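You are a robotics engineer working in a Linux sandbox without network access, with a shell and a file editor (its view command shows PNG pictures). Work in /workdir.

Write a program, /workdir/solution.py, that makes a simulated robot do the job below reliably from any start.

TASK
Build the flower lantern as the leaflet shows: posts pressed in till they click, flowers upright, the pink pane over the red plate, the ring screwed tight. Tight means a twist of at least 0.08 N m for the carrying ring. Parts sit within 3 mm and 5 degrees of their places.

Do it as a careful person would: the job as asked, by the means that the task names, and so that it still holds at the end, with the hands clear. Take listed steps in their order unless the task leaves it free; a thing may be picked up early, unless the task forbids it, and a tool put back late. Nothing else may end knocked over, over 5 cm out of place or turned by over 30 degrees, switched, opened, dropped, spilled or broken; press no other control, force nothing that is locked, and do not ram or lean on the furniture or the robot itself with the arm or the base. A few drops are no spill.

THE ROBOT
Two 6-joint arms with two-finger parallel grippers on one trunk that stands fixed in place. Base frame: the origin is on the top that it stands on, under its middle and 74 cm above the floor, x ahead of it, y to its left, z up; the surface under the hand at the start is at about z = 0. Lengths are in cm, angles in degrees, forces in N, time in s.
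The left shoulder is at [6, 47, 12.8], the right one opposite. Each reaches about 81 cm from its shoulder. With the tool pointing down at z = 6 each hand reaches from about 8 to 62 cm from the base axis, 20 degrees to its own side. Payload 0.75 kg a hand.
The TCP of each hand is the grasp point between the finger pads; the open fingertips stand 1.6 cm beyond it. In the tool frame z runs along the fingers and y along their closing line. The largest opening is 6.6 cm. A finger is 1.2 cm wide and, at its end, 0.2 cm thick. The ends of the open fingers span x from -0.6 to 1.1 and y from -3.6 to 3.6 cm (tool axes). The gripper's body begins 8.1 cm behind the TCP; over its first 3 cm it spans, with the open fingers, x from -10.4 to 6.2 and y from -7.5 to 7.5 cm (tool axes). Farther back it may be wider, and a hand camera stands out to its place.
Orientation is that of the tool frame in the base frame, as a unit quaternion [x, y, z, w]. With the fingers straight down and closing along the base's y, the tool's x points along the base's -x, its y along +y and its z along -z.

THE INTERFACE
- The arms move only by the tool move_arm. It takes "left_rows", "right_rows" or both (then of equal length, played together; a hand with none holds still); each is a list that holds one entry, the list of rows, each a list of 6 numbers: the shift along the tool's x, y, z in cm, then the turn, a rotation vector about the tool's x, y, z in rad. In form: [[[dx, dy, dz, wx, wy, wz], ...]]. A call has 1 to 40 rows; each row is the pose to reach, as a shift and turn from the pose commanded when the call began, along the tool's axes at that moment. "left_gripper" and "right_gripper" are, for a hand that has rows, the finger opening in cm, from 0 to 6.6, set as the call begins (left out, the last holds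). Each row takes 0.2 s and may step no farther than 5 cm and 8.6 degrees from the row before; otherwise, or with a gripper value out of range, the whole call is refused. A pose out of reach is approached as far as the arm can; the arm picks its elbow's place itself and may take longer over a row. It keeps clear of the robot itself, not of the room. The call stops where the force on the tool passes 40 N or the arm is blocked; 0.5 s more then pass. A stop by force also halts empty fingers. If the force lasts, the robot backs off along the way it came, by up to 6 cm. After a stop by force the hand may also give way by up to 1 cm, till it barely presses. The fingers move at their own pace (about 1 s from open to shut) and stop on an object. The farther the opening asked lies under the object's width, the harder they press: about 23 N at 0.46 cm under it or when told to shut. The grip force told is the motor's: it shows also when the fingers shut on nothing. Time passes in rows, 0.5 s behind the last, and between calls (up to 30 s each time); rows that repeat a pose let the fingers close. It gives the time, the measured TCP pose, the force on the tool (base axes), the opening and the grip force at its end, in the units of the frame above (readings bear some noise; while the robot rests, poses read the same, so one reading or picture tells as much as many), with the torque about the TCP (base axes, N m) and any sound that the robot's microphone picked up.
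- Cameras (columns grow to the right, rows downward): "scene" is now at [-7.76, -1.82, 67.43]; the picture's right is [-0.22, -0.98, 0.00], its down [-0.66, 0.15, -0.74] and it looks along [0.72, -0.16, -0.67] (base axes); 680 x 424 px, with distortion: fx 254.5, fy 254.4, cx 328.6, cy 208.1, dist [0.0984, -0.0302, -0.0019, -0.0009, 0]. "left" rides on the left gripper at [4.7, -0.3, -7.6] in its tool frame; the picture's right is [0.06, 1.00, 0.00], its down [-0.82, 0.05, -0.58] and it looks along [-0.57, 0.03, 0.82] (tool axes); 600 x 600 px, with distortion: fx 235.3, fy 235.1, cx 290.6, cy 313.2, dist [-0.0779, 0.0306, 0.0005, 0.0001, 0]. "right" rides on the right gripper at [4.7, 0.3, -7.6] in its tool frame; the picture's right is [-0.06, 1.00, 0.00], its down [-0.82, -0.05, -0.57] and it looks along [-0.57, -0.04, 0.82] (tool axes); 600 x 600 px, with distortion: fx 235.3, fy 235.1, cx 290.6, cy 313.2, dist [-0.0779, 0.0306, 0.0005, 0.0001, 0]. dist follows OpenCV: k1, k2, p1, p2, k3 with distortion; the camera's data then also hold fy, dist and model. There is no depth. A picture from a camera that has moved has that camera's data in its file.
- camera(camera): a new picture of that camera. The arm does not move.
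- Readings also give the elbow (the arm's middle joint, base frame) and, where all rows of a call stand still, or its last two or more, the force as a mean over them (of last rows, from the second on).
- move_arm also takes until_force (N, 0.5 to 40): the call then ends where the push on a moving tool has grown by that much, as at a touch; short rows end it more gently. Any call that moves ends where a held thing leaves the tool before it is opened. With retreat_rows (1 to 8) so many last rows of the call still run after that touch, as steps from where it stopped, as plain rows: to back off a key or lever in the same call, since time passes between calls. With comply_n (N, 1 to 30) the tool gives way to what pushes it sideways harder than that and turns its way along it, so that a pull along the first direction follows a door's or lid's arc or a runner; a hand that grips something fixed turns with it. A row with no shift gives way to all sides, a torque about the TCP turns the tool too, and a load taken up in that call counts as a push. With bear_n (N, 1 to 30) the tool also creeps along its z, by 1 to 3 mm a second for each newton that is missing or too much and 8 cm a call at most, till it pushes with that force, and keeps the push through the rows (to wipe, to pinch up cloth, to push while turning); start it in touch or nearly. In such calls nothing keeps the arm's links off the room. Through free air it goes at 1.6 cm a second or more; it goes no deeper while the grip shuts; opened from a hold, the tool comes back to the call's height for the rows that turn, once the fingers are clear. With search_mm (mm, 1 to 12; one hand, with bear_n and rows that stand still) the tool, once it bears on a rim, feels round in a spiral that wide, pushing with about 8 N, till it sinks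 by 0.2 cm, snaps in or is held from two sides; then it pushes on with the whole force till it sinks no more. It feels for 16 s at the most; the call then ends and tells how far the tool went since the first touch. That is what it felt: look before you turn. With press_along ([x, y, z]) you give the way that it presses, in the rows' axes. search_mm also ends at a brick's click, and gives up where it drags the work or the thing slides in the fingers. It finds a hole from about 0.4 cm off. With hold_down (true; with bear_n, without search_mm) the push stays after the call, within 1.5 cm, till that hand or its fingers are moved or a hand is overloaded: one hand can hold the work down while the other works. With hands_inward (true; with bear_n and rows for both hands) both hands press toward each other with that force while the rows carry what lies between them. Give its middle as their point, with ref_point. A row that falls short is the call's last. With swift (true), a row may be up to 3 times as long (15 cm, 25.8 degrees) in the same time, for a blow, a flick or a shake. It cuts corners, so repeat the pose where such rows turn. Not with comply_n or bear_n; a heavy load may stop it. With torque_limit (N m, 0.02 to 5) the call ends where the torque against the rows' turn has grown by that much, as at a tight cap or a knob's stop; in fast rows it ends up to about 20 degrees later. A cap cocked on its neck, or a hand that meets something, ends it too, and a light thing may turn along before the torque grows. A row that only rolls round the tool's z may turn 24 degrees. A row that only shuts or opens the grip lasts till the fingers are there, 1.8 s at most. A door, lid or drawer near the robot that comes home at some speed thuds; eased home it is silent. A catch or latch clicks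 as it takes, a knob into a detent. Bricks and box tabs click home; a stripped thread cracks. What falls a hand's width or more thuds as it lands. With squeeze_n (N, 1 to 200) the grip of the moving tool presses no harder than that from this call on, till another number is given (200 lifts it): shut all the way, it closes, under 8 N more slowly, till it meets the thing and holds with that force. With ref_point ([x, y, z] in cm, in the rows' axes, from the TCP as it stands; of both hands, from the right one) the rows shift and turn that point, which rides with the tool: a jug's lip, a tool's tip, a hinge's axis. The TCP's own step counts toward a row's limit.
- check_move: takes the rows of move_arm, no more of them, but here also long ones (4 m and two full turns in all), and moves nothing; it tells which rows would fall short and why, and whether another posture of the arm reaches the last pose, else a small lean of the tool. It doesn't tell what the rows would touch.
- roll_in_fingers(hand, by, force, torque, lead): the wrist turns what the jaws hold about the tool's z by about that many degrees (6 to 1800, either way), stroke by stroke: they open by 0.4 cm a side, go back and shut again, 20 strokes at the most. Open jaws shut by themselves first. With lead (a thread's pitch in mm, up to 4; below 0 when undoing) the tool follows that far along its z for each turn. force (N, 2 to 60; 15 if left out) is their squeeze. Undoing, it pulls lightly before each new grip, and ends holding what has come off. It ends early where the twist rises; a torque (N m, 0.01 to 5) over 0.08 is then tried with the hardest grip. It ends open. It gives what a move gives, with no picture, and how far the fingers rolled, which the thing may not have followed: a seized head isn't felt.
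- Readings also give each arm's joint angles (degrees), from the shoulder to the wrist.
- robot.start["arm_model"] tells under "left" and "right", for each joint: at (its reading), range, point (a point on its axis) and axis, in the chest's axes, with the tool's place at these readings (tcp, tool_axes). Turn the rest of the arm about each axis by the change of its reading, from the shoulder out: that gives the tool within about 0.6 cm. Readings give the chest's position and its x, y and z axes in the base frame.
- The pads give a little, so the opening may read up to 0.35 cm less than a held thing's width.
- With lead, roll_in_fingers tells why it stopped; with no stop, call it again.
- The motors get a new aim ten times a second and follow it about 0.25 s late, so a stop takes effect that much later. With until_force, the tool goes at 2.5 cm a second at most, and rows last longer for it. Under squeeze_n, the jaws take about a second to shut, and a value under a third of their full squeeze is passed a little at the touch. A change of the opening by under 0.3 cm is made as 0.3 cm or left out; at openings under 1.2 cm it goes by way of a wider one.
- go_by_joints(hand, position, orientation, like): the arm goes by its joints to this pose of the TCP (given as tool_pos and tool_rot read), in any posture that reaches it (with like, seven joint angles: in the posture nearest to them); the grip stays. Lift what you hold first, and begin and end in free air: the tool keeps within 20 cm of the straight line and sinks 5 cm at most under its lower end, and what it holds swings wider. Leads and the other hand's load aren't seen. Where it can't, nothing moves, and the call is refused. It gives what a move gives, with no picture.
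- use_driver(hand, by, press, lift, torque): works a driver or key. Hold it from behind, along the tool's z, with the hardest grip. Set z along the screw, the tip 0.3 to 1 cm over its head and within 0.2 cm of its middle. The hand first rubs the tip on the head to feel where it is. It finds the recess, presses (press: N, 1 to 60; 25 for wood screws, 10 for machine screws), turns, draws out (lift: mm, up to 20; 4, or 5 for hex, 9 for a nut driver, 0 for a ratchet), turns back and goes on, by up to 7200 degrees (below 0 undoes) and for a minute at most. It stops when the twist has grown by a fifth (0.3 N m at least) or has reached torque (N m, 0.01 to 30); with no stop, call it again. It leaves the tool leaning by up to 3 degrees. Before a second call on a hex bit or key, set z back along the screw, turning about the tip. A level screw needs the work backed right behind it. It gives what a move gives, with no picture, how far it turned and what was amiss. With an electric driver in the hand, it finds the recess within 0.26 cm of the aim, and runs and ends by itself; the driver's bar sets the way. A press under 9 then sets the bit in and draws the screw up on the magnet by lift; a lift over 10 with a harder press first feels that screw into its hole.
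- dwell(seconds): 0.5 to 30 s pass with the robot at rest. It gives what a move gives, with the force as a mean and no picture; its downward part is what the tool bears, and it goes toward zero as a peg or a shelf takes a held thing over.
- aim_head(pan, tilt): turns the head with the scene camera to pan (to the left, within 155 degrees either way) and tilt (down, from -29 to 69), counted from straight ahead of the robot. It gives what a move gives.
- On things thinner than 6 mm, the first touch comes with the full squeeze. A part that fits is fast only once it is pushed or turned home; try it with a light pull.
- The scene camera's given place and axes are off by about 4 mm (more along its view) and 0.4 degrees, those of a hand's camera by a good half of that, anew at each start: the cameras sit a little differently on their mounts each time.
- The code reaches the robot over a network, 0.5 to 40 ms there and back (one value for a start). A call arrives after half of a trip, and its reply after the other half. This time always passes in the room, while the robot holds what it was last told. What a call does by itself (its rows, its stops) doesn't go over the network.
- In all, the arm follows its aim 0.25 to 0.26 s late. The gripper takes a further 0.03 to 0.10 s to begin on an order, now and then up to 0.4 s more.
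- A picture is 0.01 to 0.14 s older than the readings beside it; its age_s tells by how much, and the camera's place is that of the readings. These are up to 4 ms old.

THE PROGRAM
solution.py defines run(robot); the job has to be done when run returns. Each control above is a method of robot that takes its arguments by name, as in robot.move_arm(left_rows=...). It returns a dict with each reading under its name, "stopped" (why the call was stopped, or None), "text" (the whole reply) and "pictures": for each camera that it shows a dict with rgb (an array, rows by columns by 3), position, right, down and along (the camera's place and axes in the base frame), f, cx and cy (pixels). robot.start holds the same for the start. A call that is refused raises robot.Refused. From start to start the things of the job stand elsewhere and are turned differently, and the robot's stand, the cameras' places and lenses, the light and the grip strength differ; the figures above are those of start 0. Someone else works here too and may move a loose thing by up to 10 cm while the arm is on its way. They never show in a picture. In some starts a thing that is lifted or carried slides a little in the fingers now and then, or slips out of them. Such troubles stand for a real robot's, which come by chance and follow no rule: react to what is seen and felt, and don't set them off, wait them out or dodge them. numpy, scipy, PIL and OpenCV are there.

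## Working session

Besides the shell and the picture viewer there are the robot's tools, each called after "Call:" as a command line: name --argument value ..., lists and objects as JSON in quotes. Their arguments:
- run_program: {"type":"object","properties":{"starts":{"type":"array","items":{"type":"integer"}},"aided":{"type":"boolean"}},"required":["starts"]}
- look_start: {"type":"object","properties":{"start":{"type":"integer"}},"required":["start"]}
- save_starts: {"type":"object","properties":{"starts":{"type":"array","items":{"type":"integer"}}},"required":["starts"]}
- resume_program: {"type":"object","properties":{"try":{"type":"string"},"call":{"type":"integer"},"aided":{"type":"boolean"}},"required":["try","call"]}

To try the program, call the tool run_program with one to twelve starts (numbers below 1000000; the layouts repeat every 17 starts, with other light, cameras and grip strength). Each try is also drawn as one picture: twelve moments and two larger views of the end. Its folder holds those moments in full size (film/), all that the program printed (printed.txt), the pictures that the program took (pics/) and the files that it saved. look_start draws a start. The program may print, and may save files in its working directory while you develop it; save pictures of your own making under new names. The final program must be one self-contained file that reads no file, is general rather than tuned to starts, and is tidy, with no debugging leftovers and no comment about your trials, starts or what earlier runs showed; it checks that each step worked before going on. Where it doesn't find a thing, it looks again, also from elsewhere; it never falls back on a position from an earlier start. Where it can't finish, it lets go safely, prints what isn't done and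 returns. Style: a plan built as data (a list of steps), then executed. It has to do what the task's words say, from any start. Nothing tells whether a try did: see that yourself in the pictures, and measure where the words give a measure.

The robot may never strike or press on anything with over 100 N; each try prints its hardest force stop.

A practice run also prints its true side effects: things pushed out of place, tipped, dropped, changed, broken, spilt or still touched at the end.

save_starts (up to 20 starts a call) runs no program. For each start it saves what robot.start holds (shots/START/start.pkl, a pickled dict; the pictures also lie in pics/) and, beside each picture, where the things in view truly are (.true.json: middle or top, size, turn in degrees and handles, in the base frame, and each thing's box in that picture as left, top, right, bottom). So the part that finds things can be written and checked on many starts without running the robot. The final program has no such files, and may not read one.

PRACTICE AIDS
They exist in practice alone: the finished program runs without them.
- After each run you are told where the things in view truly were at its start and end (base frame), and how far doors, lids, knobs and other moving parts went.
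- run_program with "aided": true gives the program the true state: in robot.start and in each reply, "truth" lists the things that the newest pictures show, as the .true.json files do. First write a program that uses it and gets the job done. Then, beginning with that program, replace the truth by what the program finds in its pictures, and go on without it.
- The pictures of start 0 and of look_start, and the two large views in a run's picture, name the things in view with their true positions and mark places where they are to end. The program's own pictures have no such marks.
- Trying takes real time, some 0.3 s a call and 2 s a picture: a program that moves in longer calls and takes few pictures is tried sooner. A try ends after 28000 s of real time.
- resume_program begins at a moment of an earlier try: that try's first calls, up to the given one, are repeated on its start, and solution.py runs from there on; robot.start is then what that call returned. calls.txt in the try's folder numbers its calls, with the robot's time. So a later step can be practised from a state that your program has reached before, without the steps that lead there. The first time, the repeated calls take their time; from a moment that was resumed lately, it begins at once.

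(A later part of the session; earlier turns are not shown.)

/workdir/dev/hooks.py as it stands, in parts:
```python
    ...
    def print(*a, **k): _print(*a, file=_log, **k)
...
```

```bash
cd /workdir && mkdir -p bak/25 && cp -r src dev bak/25/ && cat > dev/t.py <<'EOF'
exec(open('/workdir/dev/lib.py').read())
import re
for run in sorted(glob.glob('/workdir/runs/023_*')):
    run = os.path.basename(run)
    log = open(f'/workdir/runs/{run}/log.txt').read().split('\n')
    for i, l in enumerate(log):
        if l.startswith('  down'):
            print(run, *[x[:170] for x in log[i:i+8]], sep='\n    ')
EOF
python dev/t.py | head -150
```

```text
023_start0
      down [-0.01 -0.04  0.02 -0.18  0.33 -0.03] [1.0, 1.5, 5.0] [-0.    0.46  0.53 -0.39 -0.27  0.41]
      refit wood [89] [0.94] [-0.02 -0.01  0.01  0.09 -0.07 -0.01]
      refit wood [90] [0.98] [-0.12  0.22  0.    0.23 -0.12 -0.22]
      refit blue [89, 90] [0.96] [-0.09 -0.11 -0.01 -0.29 -0.11  0.27]
      joint 0.96
      rel blue [ 0.06 -4.73  6.8 ] lean 0.9 err [0.06 0.07 0.  ] tilt 0 foot [2.4, 13.6] base [40.8, -11.0, 1.2] -180.0
      is_at [-0.07 -0.1  -0.01 -0.4  -0.06  0.3 ]
    == blue call 416 clock 639 real 1264 cpu 158
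023_start0
      down [-0.01 -0.02  0.31  0.2  -0.11  0.28] [0.9, -1.9, 4.7] [ 0.21  1.    0.12 -0.06 -0.09  0.32]
      refit wood [99] [0.89] [0.02 0.   0.03 0.12 0.02 0.26]
      refit wood [100] [0.91] [-0.21 -0.04 -0.09 -0.43 -0.09 -0.45]
      refit yellow [99, 100] [0.97] [ 0.16  0.12 -0.27  0.31 -0.24  0.3 ]
      joint 0.91
      rel yellow [4.88 0.15 6.45] lean 0.4 err [ 0.08  0.15 -0.35] tilt 0 foot [2.4, 13.6] base [40.8, -11.0, 1.2] -179.0
      is_at [ 0.13  0.11 -0.3   0.25 -0.21  0.05]
    == yellow call 458 clock 714 real 1411 cpu 171
023_start0
      down [-0.14 -0.05  0.02 -0.03  0.41  0.39] [-0.6, -0.8, 5.5] [ 0.17  0.56  0.28 -0.24 -0.39  0.45]
      refit wood [109] [0.9] [ 0.04  0.02  0.02  0.19 -0.05 -0.05]
      refit wood [110] [0.87] [-0.24 -0.13 -0.13 -0.26  0.02 -0.19]
      refit green [109, 110] [0.98] [ 0.06  0.3   0.04  0.44 -0.41  0.07]
      joint 0.89
      rel green [-4.65  0.23  6.87] lean 0.2 err [0.05 0.33 0.07] tilt 0 foot [2.4, 13.6] base [40.8, -11.0, 1.2] -179.0
      is_at [ 0.03  0.31  0.03  0.29 -0.41  0.17]
    == green call 502 clock 794 real 1560 cpu 182
023_start0
      down [ 0.07  0.06  0.57  0.61 -0.56 -0.22] [0.6, 1.6, 4.6] [-0.19  1.53 -0.33  0.17  0.45 -0.46]
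      refit wood [119] [0.89] [ 0.02 -0.04  0.02  0.   -0.05 -0.04]
      refit wood [120] [0.96] [-0.15  0.26 -0.06  0.33 -0.03 -0.08]
      refit pink [119, 120] [0.95] [ 0.26 -0.2   0.07 -0.57 -0.09 -0.15]
      joint 0.92
      rel pink [0.24 4.62 6.81] lean 1.1 err [0.24 0.02 0.01] tilt 0 foot [2.4, 13.6] base [40.8, -11.0, 1.2] -179.0
      is_at [ 0.25 -0.18  0.04 -0.63 -0.03 -0.12]
    == pink call 546 clock 873 real 1694 cpu 194
023_start11
      down [ 0.09 -0.06  0.   -0.05  0.22 -0.27] [1.4, 2.2, 4.9] [ 0.16  0.48  0.43 -0.29 -0.09  0.13]
      refit wood [66] [0.98] [ 0.01  0.03 -0.02 -0.01 -0.14  0.07]
      refit wood [67] [0.98] [-0.16  0.15 -0.01  0.19 -0.13 -0.31]
      refit blue [66, 67] [1.] [ 0.03 -0.09 -0.06 -0.41 -0.18 -0.  ]
      joint 0.98
      rel blue [ 0.12 -4.71  6.82] lean 1.2 err [0.22 0.09 0.02] tilt 0 foot [2.4, 13.6] base [40.3, -10.7, 1.2] 180.0
      is_at [ 0.   -0.13 -0.04 -0.41  0.05 -0.07]
    == blue call 285 clock 494 real 982 cpu 152
023_start11
      down [ 0.05  0.14  0.42  0.24 -0.05  0.04] [2.8, 1.5, 5.1] [ 0.12  0.81  0.65 -0.   -0.29 -0.15]
      refit wood [76] [0.93] [-0.06  0.03 -0.01  0.1   0.09  0.03]
      refit wood [77] [0.91] [-0.22 -0.07 -0.07 -0.39  0.1  -0.43]
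      refit yellow [76, 77] [1.] [-0.04  0.14 -0.31  0.17 -0.12 -0.  ]
      joint 0.92
      rel yellow [4.72 0.25 6.49] lean 0.6 err [ 0.12  0.35 -0.31] tilt 0 foot [2.4, 13.6] base [40.3, -10.7, 1.2] 180.0
      is_at [ 0.01  0.15 -0.29  0.09 -0.21 -0.04]
    == yellow call 330 clock 568 real 1103 cpu 166
023_start11
      down [ 0.06  0.17  0.24 -0.01 -0.03  0.13] [2.4, 2.4, 5.3] [ 0.01  0.52  0.79  0.22 -0.28 -0.23]
      refit wood [86] [0.93] [-0.03  0.01  0.01  0.12 -0.06 -0.01]
      refit wood [87] [0.85] [-0.21 -0.08 -0.08 -0.36 -0.03 -0.05]
      refit green [86, 87] [1.] [ 0.02 -0.01  0.03  0.47 -0.34  0.49]
      joint 0.90
      rel green [-4.66 -0.01  6.83] lean 0.3 err [ 0.04 -0.01  0.03] tilt 0 foot [2.4, 13.6] base [40.2, -10.7, 1.2] 180.0
      is_at [ 0.05  0.    0.02  0.46 -0.29  0.52]
    == green call 372 clock 646 real 1225 cpu 180
023_start11
      down [ 0.16 -0.02  0.18  0.19 -0.2  -0.41] [2.1, 3.3, 5.1] [-0.01  0.81  0.19  0.04  0.12 -0.32]
      refit wood [96] [0.94] [ 0.09  0.01 -0.02  0.02 -0.26 -0.05]
      refit wood [97] [0.95] [-0.18  0.27 -0.12  0.43 -0.11 -0.23]
      refit pink [96, 97] [0.86] [-0.01 -0.08  0.05 -0.3  -0.51 -0.01]
      joint 0.95
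      rel pink [-0.08  4.72  6.78] lean 1.4 err [-0.18  0.22 -0.02] tilt 0 foot [2.4, 13.6] base [40.2, -10.7, 1.2] 180.0
      is_at [-0.08 -0.13  0.05 -0.51 -0.06 -0.2 ]
    == pink call 410 clock 722 real 1366 cpu 195
023_start3
      down [ 0.22  0.12  0.26  0.05 -0.35 -0.08] [3.3, 1.7, 5.7] [ 0.04  0.66  0.63  0.33  0.08 -0.29]
      refit wood [63] [0.96] [0.06 0.03 0.01 0.07 0.06 0.06]
      refit wood [64] [0.92] [-0.23 -0.06 -0.09  1.02  0.18 -0.35]
      refit blue [63, 64] [1.] [ 0.01  0.16 -0.28  0.13  0.01 -0.28]
      joint 0.95
      rel blue [4.71 0.21 6.48] lean 0.9 err [ 0.01  0.31 -0.32] tilt 0 foot [2.4, 13.6] base [41.0, -11.8, 1.2] -90.0
      is_at [-0.05  0.17 -0.27  0.02 -0.07 -0.36]
    == blue call 293 clock 459 real 946 cpu 125
023_start3
      down [ 0.21 -0.11  0.28 -0.09 -0.22 -0.43] [1.5, 1.8, 4.6] [-0.01  0.73  0.51  0.15 -0.34 -0.19]
      refit wood [74] [0.91] [ 0.02 -0.14 -0.02 -0.07 -0.02  0.02]
      refit wood [75] [0.94] [-0.06  0.42  0.01  0.23  0.96  0.16]
      refit yellow [74, 75] [0.92] [ 0.   -0.05 -0.21  0.18  0.17 -0.08]
      joint 0.92
      rel yellow [0.43 4.7  6.65] lean 0.9 err [ 0.33  0.   -0.15] tilt 0 foot [2.4, 13.6] base [41.0, -11.8, 1.2] -90.0
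      is_at [ 0.34  0.07 -0.18  0.15  0.48 -0.17]
    == yellow call 340 clock 549 real 1089 cpu 144
023_start3
      down [ 0.22 -0.2   0.41 -0.11 -0.06 -0.56] [-0.3, 0.5, 5.1] [ 0.14  0.78  0.73 -0.06 -0.65  0.01]
      refit wood [84] [0.98] [ 0.03 -0.14  0.01  0.05 -0.03  0.24]
      refit wood [85] [0.95] [-0.45  0.28 -0.16  0.33  0.74  0.06]
      refit green [84, 85] [0.81 0.82 0.84] [ 0.55 -0.03  0.01  0.26  0.18  0.06]
      joint 0.97
      rel green [ 0.56 -4.67  6.77] lean 0.9 err [ 0.36 -0.07 -0.03] tilt 0 foot [2.4, 13.6] base [41.0, -11.8, 1.2] -90.0
      is_at [ 0.51  0.12  0.01  0.26  0.15 -0.19]
    Trouble in trying to green: the part does not sit in its place
023_start4
      down [ 0.13 -0.11  0.35 -0.14 -0.04 -0.32] [0.9, 2.0, 5.0] [-0.    0.74  0.67 -0.06 -0.55  0.09]
      refit wood [66] [0.98] [ 0.02  0.    0.01  0.03 -0.12  0.04]
      refit wood [67] [0.63 0.98] [ 0.53  0.08 -0.12  0.1  -0.53  0.58]
      refit blue [66, 67] [0.98] [ 0.06 -0.11 -0.02 -0.35 -0.18  0.08]
      joint 0.98
      rel blue [ 0.01 -4.72  6.82] lean 0.9 err [-0.09  0.08  0.02] tilt 0 foot [2.4, 13.6] base [40.2, -10.5, 1.2] -180.0
      is_at [ 0.04 -0.11 -0.02 -0.38  0.05  0.02]
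    == blue call 309 clock 544 real 1105 cpu 177
023_start4
      down [ 0.05 -0.04  0.27  0.17  0.01 -0.07] [3.3, 0.9, 4.7] [ 0.22  0.89  0.23 -0.03 -0.09 -0.01]
      refit wood [76] [0.94] [0.01 0.09 0.03 0.17 0.1  0.05]
      refit wood [77] [0.84 0.92] [ 0.24  0.44 -0.11  0.79 -0.07  0.39]
      refit yellow [76, 77] [0.99] [-0.03  0.09 -0.26  0.19 -0.09 -0.18]
      joint 0.94
      rel yellow [4.62 0.22 6.55] lean 0.5 err [-0.08  0.22 -0.25] tilt 0 foot [2.4, 13.6] base [40.2, -10.5, 1.2] -180.0
      is_at [-0.04  0.17 -0.26  0.19 -0.19  0.08]
    == yellow call 358 clock 625 real 1237 cpu 190
023_start4
      down [ 0.07  0.07 -0.02  0.1   0.49 -0.08] [0.5, -1.3, 6.4] [ 0.38  0.24  0.62 -0.34 -0.26  0.15]
      refit wood [86] [0.93] [-0.    0.1   0.    0.2   0.02 -0.08]
      refit wood [87] [0.91] [ 0.07  0.22 -0.1   0.58 -0.04  0.19]
      refit green [86, 87] [0.97] [-0.08  0.14  0.01  0.34  0.08 -0.29]
      joint 0.92
      rel green [-4.81  0.09  6.77] lean 0.3 err [-0.11  0.09 -0.03] tilt 0 foot [2.4, 13.6] base [40.2, -10.5, 1.2] -180.0
      is_at [-0.08  0.06  0.    0.31  0.04 -0.08]
    == green call 404 clock 712 real 1391 cpu 206
023_start4
      down [ 0.15  0.04  0.11  0.17 -0.18  0.02] [0.7, 2.0, 5.6] [-0.03  0.79  0.09 -0.04  0.37  0.05]
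      refit wood [96] [0.93] [ 0.03  0.    0.02  0.01 -0.11  0.  ]
      refit wood [97] [0.97] [ 0.45 -0.02 -0.06  0.12 -0.41  0.64]
      refit pink [96, 97] [0.98] [ 0.32 -0.12  0.05 -0.68 -0.07 -0.28]
      joint 0.95
      rel pink [-0.01  4.71  6.77] lean 1.2 err [-0.11  0.01 -0.03] tilt 0 foot [2.4, 13.6] base [40.2, -10.5, 1.2] -180.0
      is_at [ 0.01 -0.11  0.02 -0.65  0.09 -0.28]
    == pink call 443 clock 786 real 1528 cpu 217
023_start7
      down [-0.16  0.21  0.19  0.37  0.12  0.06] [0.4, -0.9, 4.9] [ 0.03  0.9   0.01 -0.29  0.15  0.03]
      refit wood [58] [0.96] [-0.1   0.03  0.01  0.12  0.09 -0.05]
      refit wood [59] [0.58 0.95] [ 0.27  0.23  0.03 -0.55  0.16 -0.02]
      refit blue [58, 59] [0.97] [-0.06  0.15 -0.27  0.04 -0.22 -0.35]
      joint 0.95
      rel blue [4.62 0.04 6.59] lean 1.3 err [-0.08  0.04 -0.21] tilt 0 foot [2.4, 13.6] base [40.1, -10.7, 1.2] -91.0
      is_at [ 0.04  0.18 -0.27 -0.01 -0.31 -0.21]
    == blue call 260 clock 433 real 931 cpu 138
023_start7
      down [ 0.08  0.05  0.32  0.19 -0.18 -0.1 ] [0.8, 3.0, 5.0] [-0.11  0.88  0.34 -0.05 -0.03 -0.01]
      refit wood [69] [0.96] [ 0.01  0.1   0.06 -0.01 -0.15 -0.1 ]
      refit wood [70] [0.93] [ 0.67 -0.17  0.05 -0.45 -0.9   0.38]
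      refit yellow [69, 70] [0.98] [ 0.    0.01 -0.19 -0.11 -0.22 -0.11]
      joint 0.95
```

```bash
cd /workdir && grep -H "^Trouble" runs/*/log.txt | cut -c1-170; ls runs/023_start3 | grep -v shot; ls runs/023_start3/pics | wc -l; cat dev/world.py
```

```text
runs/023_start0/log.txt:Trouble in trying to post2: the part does not enter its place
runs/023_start0/log.txt:Trouble in trying to post2: the part does not enter its place
runs/023_start0/log.txt:Trouble in trying to ring: the fingers have missed the part
runs/023_start0/log.txt:Trouble in trying to ring: the fingers have missed the part
runs/023_start0/log.txt:Trouble in trying to ring: the fingers have missed the part
runs/023_start0/log.txt:Trouble in trying to ring: the fingers have missed the part
runs/023_start11/log.txt:Trouble in trying to ring: the left arm was stopped: stopped in row 1 (left hand): the force on the tool passed its limit at 52 N (the readings a
runs/023_start11/log.txt:Trouble in trying to ring: the left arm was stopped: stopped in row 1 (left hand): the force on the tool passed its limit at 47 N (the readings a
runs/023_start11/log.txt:Trouble in trying to ring: the left arm was stopped: stopped in row 1 (left hand): the force on the tool passed its limit at 45 N (the readings a
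runs/023_start11/log.txt:Trouble in trying to ring: the left arm was stopped: stopped in row 1 (left hand): the force on the tool passed its limit at 40 N (the readings a
runs/023_start3/log.txt:Trouble in trying to green: the part does not sit in its place
runs/023_start3/log.txt:Trouble in trying to green: there is no way to take hold of the part
runs/023_start3/log.txt:Trouble in trying to green: there is no way to take hold of the part
runs/023_start3/log.txt:Trouble in trying to green: there is no way to take hold of the part
runs/023_start4/log.txt:Trouble in trying to ring: the left arm was stopped: stopped in row 1 (left hand): the force on the tool passed its limit at 40 N (the readings ar
runs/023_start4/log.txt:Trouble in trying to ring: the left arm was stopped: stopped in row 1 (left hand): the force on the tool passed its limit at 40 N (the readings ar
runs/023_start4/log.txt:Trouble in trying to ring: the left arm was stopped: stopped in row 1 (left hand): the force on the tool passed its limit at 40 N (the readings ar
runs/023_start4/log.txt:Trouble in trying to ring: the left arm was stopped: stopped in row 1 (left hand): the force on the tool passed its limit at 46 N (the readings ar
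runs/023_start7/log.txt:Trouble in trying to ring: the left arm was stopped: stopped in row 1 (left hand): the force on the tool passed its limit at 44 N (the readings ar
runs/023_start7/log.txt:Trouble in trying to ring: the left arm was stopped: stopped in row 1 (left hand): the force on the tool passed its limit at 42 N (the readings ar
runs/023_start7/log.txt:Trouble in trying to ring: the left arm was stopped: stopped in row 1 (left hand): the force on the tool passed its limit at 46 N (the readings ar
runs/023_start7/log.txt:Trouble in trying to ring: the left arm was stopped: stopped in row 1 (left hand): the force on the tool passed its limit at 41 N (the readings ar
runs/023_start9/log.txt:Trouble in trying to pink: the part does not sit in its place
runs/023_start9/log.txt:Trouble in trying to pink: there is no way to take hold of the part
runs/023_start9/log.txt:Trouble in trying to pink: there is no way to take hold of the part
runs/023_start9/log.txt:Trouble in trying to pink: there is no way to take hold of the part
calls.txt
film
film.png
log.txt
pics
printed.txt
solution.py
state_above_blue.pkl
state_above_green.pkl
state_above_yellow.pkl
state_base.pkl
state_blue.pkl
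state_cal.pkl
state_light.pkl
state_plate.pkl
state_post1.pkl
state_post2.pkl
state_post3.pkl
state_post4.pkl
state_survey.pkl
state_trouble382.pkl
state_trouble397.pkl
state_trouble410.pkl
state_trouble423.pkl
state_yellow.pkl
220
exec(open('/workdir/dev/lib.py').read())
def world(k):
    r = Proxy(Fake(k)); b = Bench(r)
    tr = truths(k)
    if k == 0: tr.append(dict(name='votive', centre=[63.4, 25.9, 2.5], yaw=0, tilt=0, foot_top_z=[0, 5]))
    bodies = [(truebody(t), t) for t in tr if truebody(t)]
    b.base = [x for x, t in bodies if x.shape is BASE][0]; b.parts = [x for x, t in bodies if x.shape is not BASE]
    board = [t for t in tr if 'pane rack' in t['name']]
    for x, t in bodies:
        if t['tilt'] > 10 and x.shape is LIGHT:
            d = np.sign(t['centre'][0] - board[0]['centre'][0]) * rot((board[0]['yaw'] - 90) * Z)[:, 0]
            x.T = pose(t['centre'], rot(t['tilt'] * np.cross(Z, d))) @ pose(-2.5 * Z)
        if t['tilt'] > 10 and x.shape is RING: x.T = pose(np.r_[t['centre'][:2], 0]) @ resting(RING, [.9], 101, [t['yaw']])[0]
    b.holders = [Body(HOLDERS[p.shape], p.T) for p in b.parts if p.shape in HOLDERS]; b.floor = 3
    for a in b.arms: b.park(a)
    return b
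if len(sys.argv) > 1 and sys.argv[1] == "all":
  for k in range(17):
    b = world(k); t0 = time.time(); print('start', k, b.base.T[:2, 3], b.loose(LIGHT)[0].middle)
    try:
        arm, g, goal = choose(b, b.base, b.arms, [(pose(WORKPLACE) @ spin(t), 1) for t in QUARTERS]); print('     turn %.0f' % offset(goal, b.base.T)[5])
        b.base.T = pose(WORKPLACE)
        choose(b, b.loose(LIGHT)[0], b.arms, [(b.base.T @ pose(Z) @ spin(turn), 5) for turn in range(0, 360, 15)])
    except Trouble as e: print('  ', e)
```

```bash
cd /workdir && for r in runs/023_*; do echo $r; grep -E "^==" $r/log.txt | awk '{printf "%s:%s/%s ", $2,$4,$6}'; echo; done; cat runs/023_start3/printed.txt | head; tail -5 runs/023_start3/calls.txt | cut -c1-200
```

```text
runs/023_start0
cal:30/74 survey:43/92 base:58/139 light:100/191 post1:125/225 trouble187:187/298 trouble242:242/383 post2:270/428 post3:320/492 post4:366/548 plate:373/565 above_blue:397/616 blue:416/639 above_yellow:438/690 yellow:458/714 above_green:483/773 green:502/794 above_pink:529/852 pink:546/873 above_roof:559/901 roof:572/913 trouble582:582/936 trouble608:608/977 trouble632:632/1016 trouble658:658/1057 
runs/023_start11
cal:30/76 survey:43/94 base:59/141 light:129/272 post1:160/310 post2:186/340 post3:213/373 post4:242/407 plate:249/426 above_blue:270/473 blue:285/494 above_yellow:310/547 yellow:330/568 above_green:354/626 green:372/646 above_pink:394/701 pink:410/722 above_roof:424/752 roof:438/770 trouble446:446/786 trouble468:468/823 trouble490:490/864 trouble514:514/903 
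runs/023_start3
cal:30/75 survey:43/93 base:56/142 light:83/185 post1:136/244 post2:168/282 post3:208/330 post4:246/377 plate:250/385 above_blue:275/437 blue:293/459 above_yellow:320/522 yellow:340/549 above_green:364/604 trouble382:382/626 trouble397:397/656 trouble410:410/691 trouble423:423/719 
runs/023_start4
cal:30/76 survey:43/94 base:57/142 light:105/263 post1:184/350 post2:209/378 post3:232/412 post4:258/446 plate:265/467 above_blue:291/519 blue:309/544 above_yellow:336/600 yellow:358/625 above_green:386/689 green:404/712 above_pink:429/767 pink:443/786 above_roof:454/811 roof:471/828 trouble478:478/848 trouble500:500/886 trouble522:522/927 trouble545:545/969 
runs/023_start7
cal:30/78 survey:44/98 base:62/149 light:90/203 post1:119/238 post2:148/271 post3:181/309 post4:210/346 plate:214/356 above_blue:239/407 blue:260/433 above_yellow:290/497 yellow:311/522 above_green:335/577 green:353/599 above_pink:375/651 pink:396/678 above_roof:407/709 roof:428/729 trouble437:437/749 trouble461:461/783 trouble483:483/815 trouble505:505/849 
runs/023_start9
cal:30/75 survey:43/93 base:64/149 light:109/233 post1:168/295 post2:195/328 post3:237/377 post4:263/411 plate:273/441 above_blue:297/497 blue:314/519 above_yellow:341/580 yellow:364/605 above_green:387/657 green:407/682 above_pink:432/735 trouble454:454/758 trouble469:469/788 trouble482:482/811 trouble495:495/835 
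419 713.0 s camera
420 715.3 s move_arm
421 715.3 s camera
422 718.6 s move_arm
423 718.6 s camera
```

```bash
cd /workdir && grep -H "^Trouble" runs/*/printed.txt | cut -c1-150 | head -30; grep -h clicked runs/023*/log.txt | sort | uniq -c; grep -h "examine" runs/023*/log.txt | cut -c1-170 | awk '$4<0.8' | head -20
```

```text
     24   clicked True
  examine 123 trust 0.74 gold [43.1  35.24  0.7 ] yaw -31.7 lean 97.9 | true c [42.1, 33.3, 1.5] yaw -33.0 tilt 101 foot [0.2, 2.9] dxy [-0.12  0.13]
  examine 131 trust 0.77 gold [43.32 35.73  1.38] yaw -30.7 lean 103.6 | true c [42.1, 33.3, 1.5] yaw -33.0 tilt 101 foot [0.2, 2.9] dxy [0.15 0.64]
  examine 66 trust 0.77 yellow [38.27  1.62  8.43] yaw 89.1 lean 1.0 | true c [38.4, 0.4, 15.7] yaw 90.0 tilt 1 foot [10.1, 21.4] dxy [-0.23  1.23]
  examine 67 trust 0.74 yellow [38.32  1.57  8.48] yaw 89.5 lean 1.0 | true c [38.3, 0.4, 15.7] yaw 90.0 tilt 1 foot [10.1, 21.4] dxy [-0.08  1.17]
  examine 107 trust 0.79 gold [45.87 34.9   1.05] yaw -61.0 lean 100.6 | true c [44.1, 33.5, 1.5] yaw -60.0 tilt 101 foot [0.2, 2.9] dxy [-0.08  0.37]
  examine 123 trust 0.79 gold [45.5  34.61  1.07] yaw -61.1 lean 99.5 | true c [44.2, 33.4, 1.5] yaw -60.0 tilt 101 foot [0.2, 2.9] dxy [-0.56  0.18]
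  examine 61 trust 0.76 yellow [37.76  2.54 10.91] yaw 88.7 lean 15.0 | true c [36.9, 1.5, 14.2] yaw 89.0 tilt 11 foot [7.9, 20.5] dxy [ 0.58 -0.39]
  examine 100 trust 0.74 gold [53.24 30.61  1.28] yaw -114.9 lean 101.5 | true c [51.0, 31.5, 1.5] yaw -114.0 tilt 101 foot [0.2, 2.9] dxy [ 0.32 -0.02]
```

```bash
cd /workdir && grep -vE "refit|^$" runs/030_start7/log.txt | tail -60 | cut -c1-230
```

```text
== ring call 475 clock 818 real 83 cpu 6
    aim [0.07 0.07 0.04] [ 0.12 -0.8   0.3 ]
  regrip [-0.17  0.1   0.27  0.18 -0.12  0.33] 0.22
turned 180 q [ 45.    29.01  47.28   5.49 102.02  88.35] wind [ 0.47  0.91  0.1   0.06 -0.05  0.46] F [7.2, 4.2, 10.3] M [-0.18, 0.1, 0.01] [-0.2, 0.15, 0.01] gap 0.22 tcp [ 40.58 -10.94  22.94]
      ring ([40.0, -10.8, 21.7], 135.0, 0, [19.5, 23.8]) roof ([40.0, -10.8, 16.6], 179.0, 0) base ([40.0, -10.7, 1.2], -91.0)
    aim [-0.   -0.03 -0.02] [-0.06  0.74 -0.29]
  regrip [ 0.12  0.02 -0.05 -0.08 -0.13 -0.04] 0.43
turned 179 q [ 45.    29.23  47.19   5.5  101.92  87.62] wind [ 0.34  0.91  0.44  0.15 -0.19  0.81] F [5.5, 4.0, 11.2] M [-0.21, 0.08, 0.05] [-0.24, 0.15, 0.04] gap 0.22 tcp [ 40.64 -10.87  22.8 ]
      ring ([40.0, -10.7, 21.6], -45.0, 0, [19.5, 23.8]) roof ([40.0, -10.7, 16.6], 179.0, 0) base ([40.0, -10.7, 1.2], -91.0)
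    aim [-0.09 -0.18  0.15] [-0.03 -0.8   0.3 ]
    aim [-0.07 -0.02 -0.05] [-0.01 -0.43 -0.19]
  regrip [-0.14  0.09  0.03  0.15 -0.09  0.48] 0.22
turned 180 q [ 44.77  29.03  47.61   5.55 101.87  87.61] wind [ 0.79  0.71  0.62  0.12 -0.34  0.2 ] F [-6.2, -9.8, 0.0] M [0.21, -0.24, 0.0] [0.16, -0.23, -0.03] gap 0.22 tcp [ 40.69 -11.07  22.76]
      ring ([40.0, -10.8, 21.6], 135.0, 0, [19.4, 23.8]) roof ([40.0, -10.8, 16.6], 179.0, 0) base ([40.0, -10.8, 1.2], -91.0)
    aim [-0.03 -0.17  0.19] [ 0.11 -0.8   0.3 ]
    aim [-0.06 -0.08 -0.04] [ 0.1  -0.53 -0.15]
  regrip [-0.04  0.02  0.01  0.11 -0.18  0.32] 0.22
turned 179 q [ 44.66  28.16  49.13   5.49 101.08  87.2 ] wind [ 0.72  1.25 -0.35  0.06  0.63  0.5 ] F [3.3, 1.1, 6.4] M [0.26, -0.08, 0.01] [0.05, 0.0, 0.04] gap 0.22 tcp [ 40.61 -11.32  22.72]
      ring ([40.0, -11.1, 21.6], -44.0, 1, [19.4, 23.7]) roof ([40.1, -11.2, 16.6], 177.0, 0) base ([40.2, -11.1, 1.2], -93.0)
    aim [-0.01  0.04 -0.02] [-0.12  0.7   0.3 ]
  regrip [ 0.09 -0.01 -0.28 -0.4   0.14 -0.16] 0.49
turned 180 q [ 44.7   29.13  48.01   5.52 101.75  87.4 ] wind [ 0.23  0.63  0.71 -0.04 -0.32  0.2 ] F [-1.2, -2.0, 5.4] M [-0.06, 0.11, 0.02] [-0.1, 0.02, 0.04] gap 0.49 tcp [ 40.72 -11.14  22.48]
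      ring ([40.2, -11.2, 21.5], 135.0, 0, [19.3, 23.6]) roof ([40.2, -11.1, 16.6], 177.0, 0) base ([40.2, -11.1, 1.2], -93.0)
    aim [-0.06 -0.07  0.08] [ 0.12 -0.8   0.3 ]
  regrip [-0.12 -0.02 -0.04 -0.06  0.19  0.07] 0.22
turned 180 q [ 44.48  28.29  49.12   5.62 101.06  89.47] wind [ 0.58  1.26 -0.44  0.16  0.29  0.15] F [-7.6, -9.0, 0.0] M [0.24, -0.24, 0.02] [0.21, -0.22, 0.03] gap 0.22 tcp [ 40.71 -11.37  22.62]
      ring ([40.1, -11.2, 21.4], -47.0, 0, [19.3, 23.6]) roof ([40.1, -11.2, 16.6], 176.0, 0) base ([40.2, -11.1, 1.2], -94.0)
    aim [ 0.06  0.12 -0.02] [0.02 0.72 0.03]
  regrip [ 0.2  -0.08  0.11  0.06 -0.07 -0.27] 0.27
turned 180 q [ 44.63  29.11  47.23   5.65 102.15  88.9 ] wind [ 0.09  0.52  0.95 -0.01 -0.61  0.16] F [-6.3, -5.8, 0.0] M [0.3, -0.11, 0.05] [-0.01, -0.04, 0.02] gap 0.27 tcp [ 40.75 -11.13  22.88]
      ring ([40.3, -11.1, 21.4], 134.0, 0, [19.2, 23.5]) roof ([40.3, -11.1, 16.6], 177.0, 0) base ([40.2, -11.1, 1.2], -94.0)
    aim [-0.03 -0.19  0.16] [ 0.08 -0.8   0.3 ]
    aim [-0.02 -0.05 -0.14] [ 0.09 -0.26 -0.67]
    aim [-0.02  0.03 -0.21] [ 0.07 -0.23 -0.86]
    aim [-0.09  0.09 -0.17] [ 0.07 -0.16 -1.06]
    aim [-0.1   0.37 -0.08] [ 0.08  0.03 -0.87]
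  regrip [-0.02  0.08  0.2   0.62 -0.54  0.39] 0.27
   [582] STOP stopped in row 10 (right hand): the torque grew by the amount asked; the commanded pose is now the measured one
turned 44 q [ 44.72  28.22  48.54   5.8  100.96 -47.47] wind [ 0.    0.98  0.51 -0.01 -0.05  0.32] F [-8.6, -7.3, -1.4] M [-0.03, -0.13, -0.18] [0.18, -0.26, -0.18] gap 0.27 tcp [ 40.63 -11.08  22.97]
      ring ([40.2, -11.3, 21.4], 90.0, 0, [19.2, 23.5]) roof ([40.2, -11.3, 16.6], 176.0, 0) base ([40.3, -11.2, 1.2], -94.0)
== stop call 584 clock 1041 real 520 cpu 9
== tight call 584 clock 1041 real 520 cpu 9
   roll 2 {} went 0.8 | 1042.4 M [-0.27, 0.22, 0.11] gap 0.27 z 22.96
     wind 1.50
   roll 2 {} went 1.6 | 1043.3 M [-0.18, 0.26, 0.24] gap 0.27 z 22.99
     wind 1.86
   roll 2 {} went 1.8 | 1044.3 M [0.08, 0.04, 0.18] gap 0.27 z 22.97
     wind 2.11
   roll 2 {} went 1.8 | 1045.2 M [0.3, -0.15, 0.18] gap 0.27 z 22.98
     wind 2.32
   roll 2 {} went 1.8 | 1046.1 M [-0.35, 0.07, 0.25] gap 0.3 z 23.04
     wind 2.57
more q [ 44.79  28.08  48.64   5.64 100.84 -39.65] wind [-0.07  1.11  0.41  0.16  0.07  2.5 ] F [2.3, 1.7, 3.3] M [-0.35, 0.07, 0.25] [-0.35, 0.11, 0.28] gap 0.3 tcp [ 40.62 -11.08  23.04]
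      ring ([40.2, -11.3, 21.5], 84.0, 1, [19.3, 23.6]) roof ([40.2, -11.3, 16.6], 174.0, 1) base ([40.3, -11.2, 1.2], -95.0)
   roll 2 {} went 1.8 | 1048.2 M [0.3, -0.14, 0.33] gap 0.3 z 23.07
     wind 2.69
end q [ 44.83  28.1   48.52   5.62 101.09 -37.81] wind [-0.11  1.1   0.54  0.18 -0.18  2.65] F [-9.7, -10.4, -0.6] M [0.3, -0.14, 0.33] [0.31, -0.16, 0.3] gap 0.3 tcp [ 40.56 -11.1   23.09]
      ring ([40.1, -11.3, 21.5], 82.0, 1, [19.3, 23.7]) roof ([40.3, -11.3, 16.7], 172.0, 1) base ([40.3, -11.3, 1.2], -96.0)
open q [ 44.78  28.18  48.41   5.8  100.9  -36.12] wind [-0.06  1.01  0.64 -0.01  0.01  0.97] F [6.7, 6.6, 5.5] M [-0.13, 0.23, 0.01] [-0.12, 0.24, 0.06] gap 4.97 tcp [ 40.62 -11.01  23.07]
      ring ([40.4, -11.3, 21.4], 83.0, 0, [19.2, 23.5]) roof ([40.4, -11.3, 16.6], 173.0, 0) base ([40.3, -11.3, 1.2], -96.0)
```

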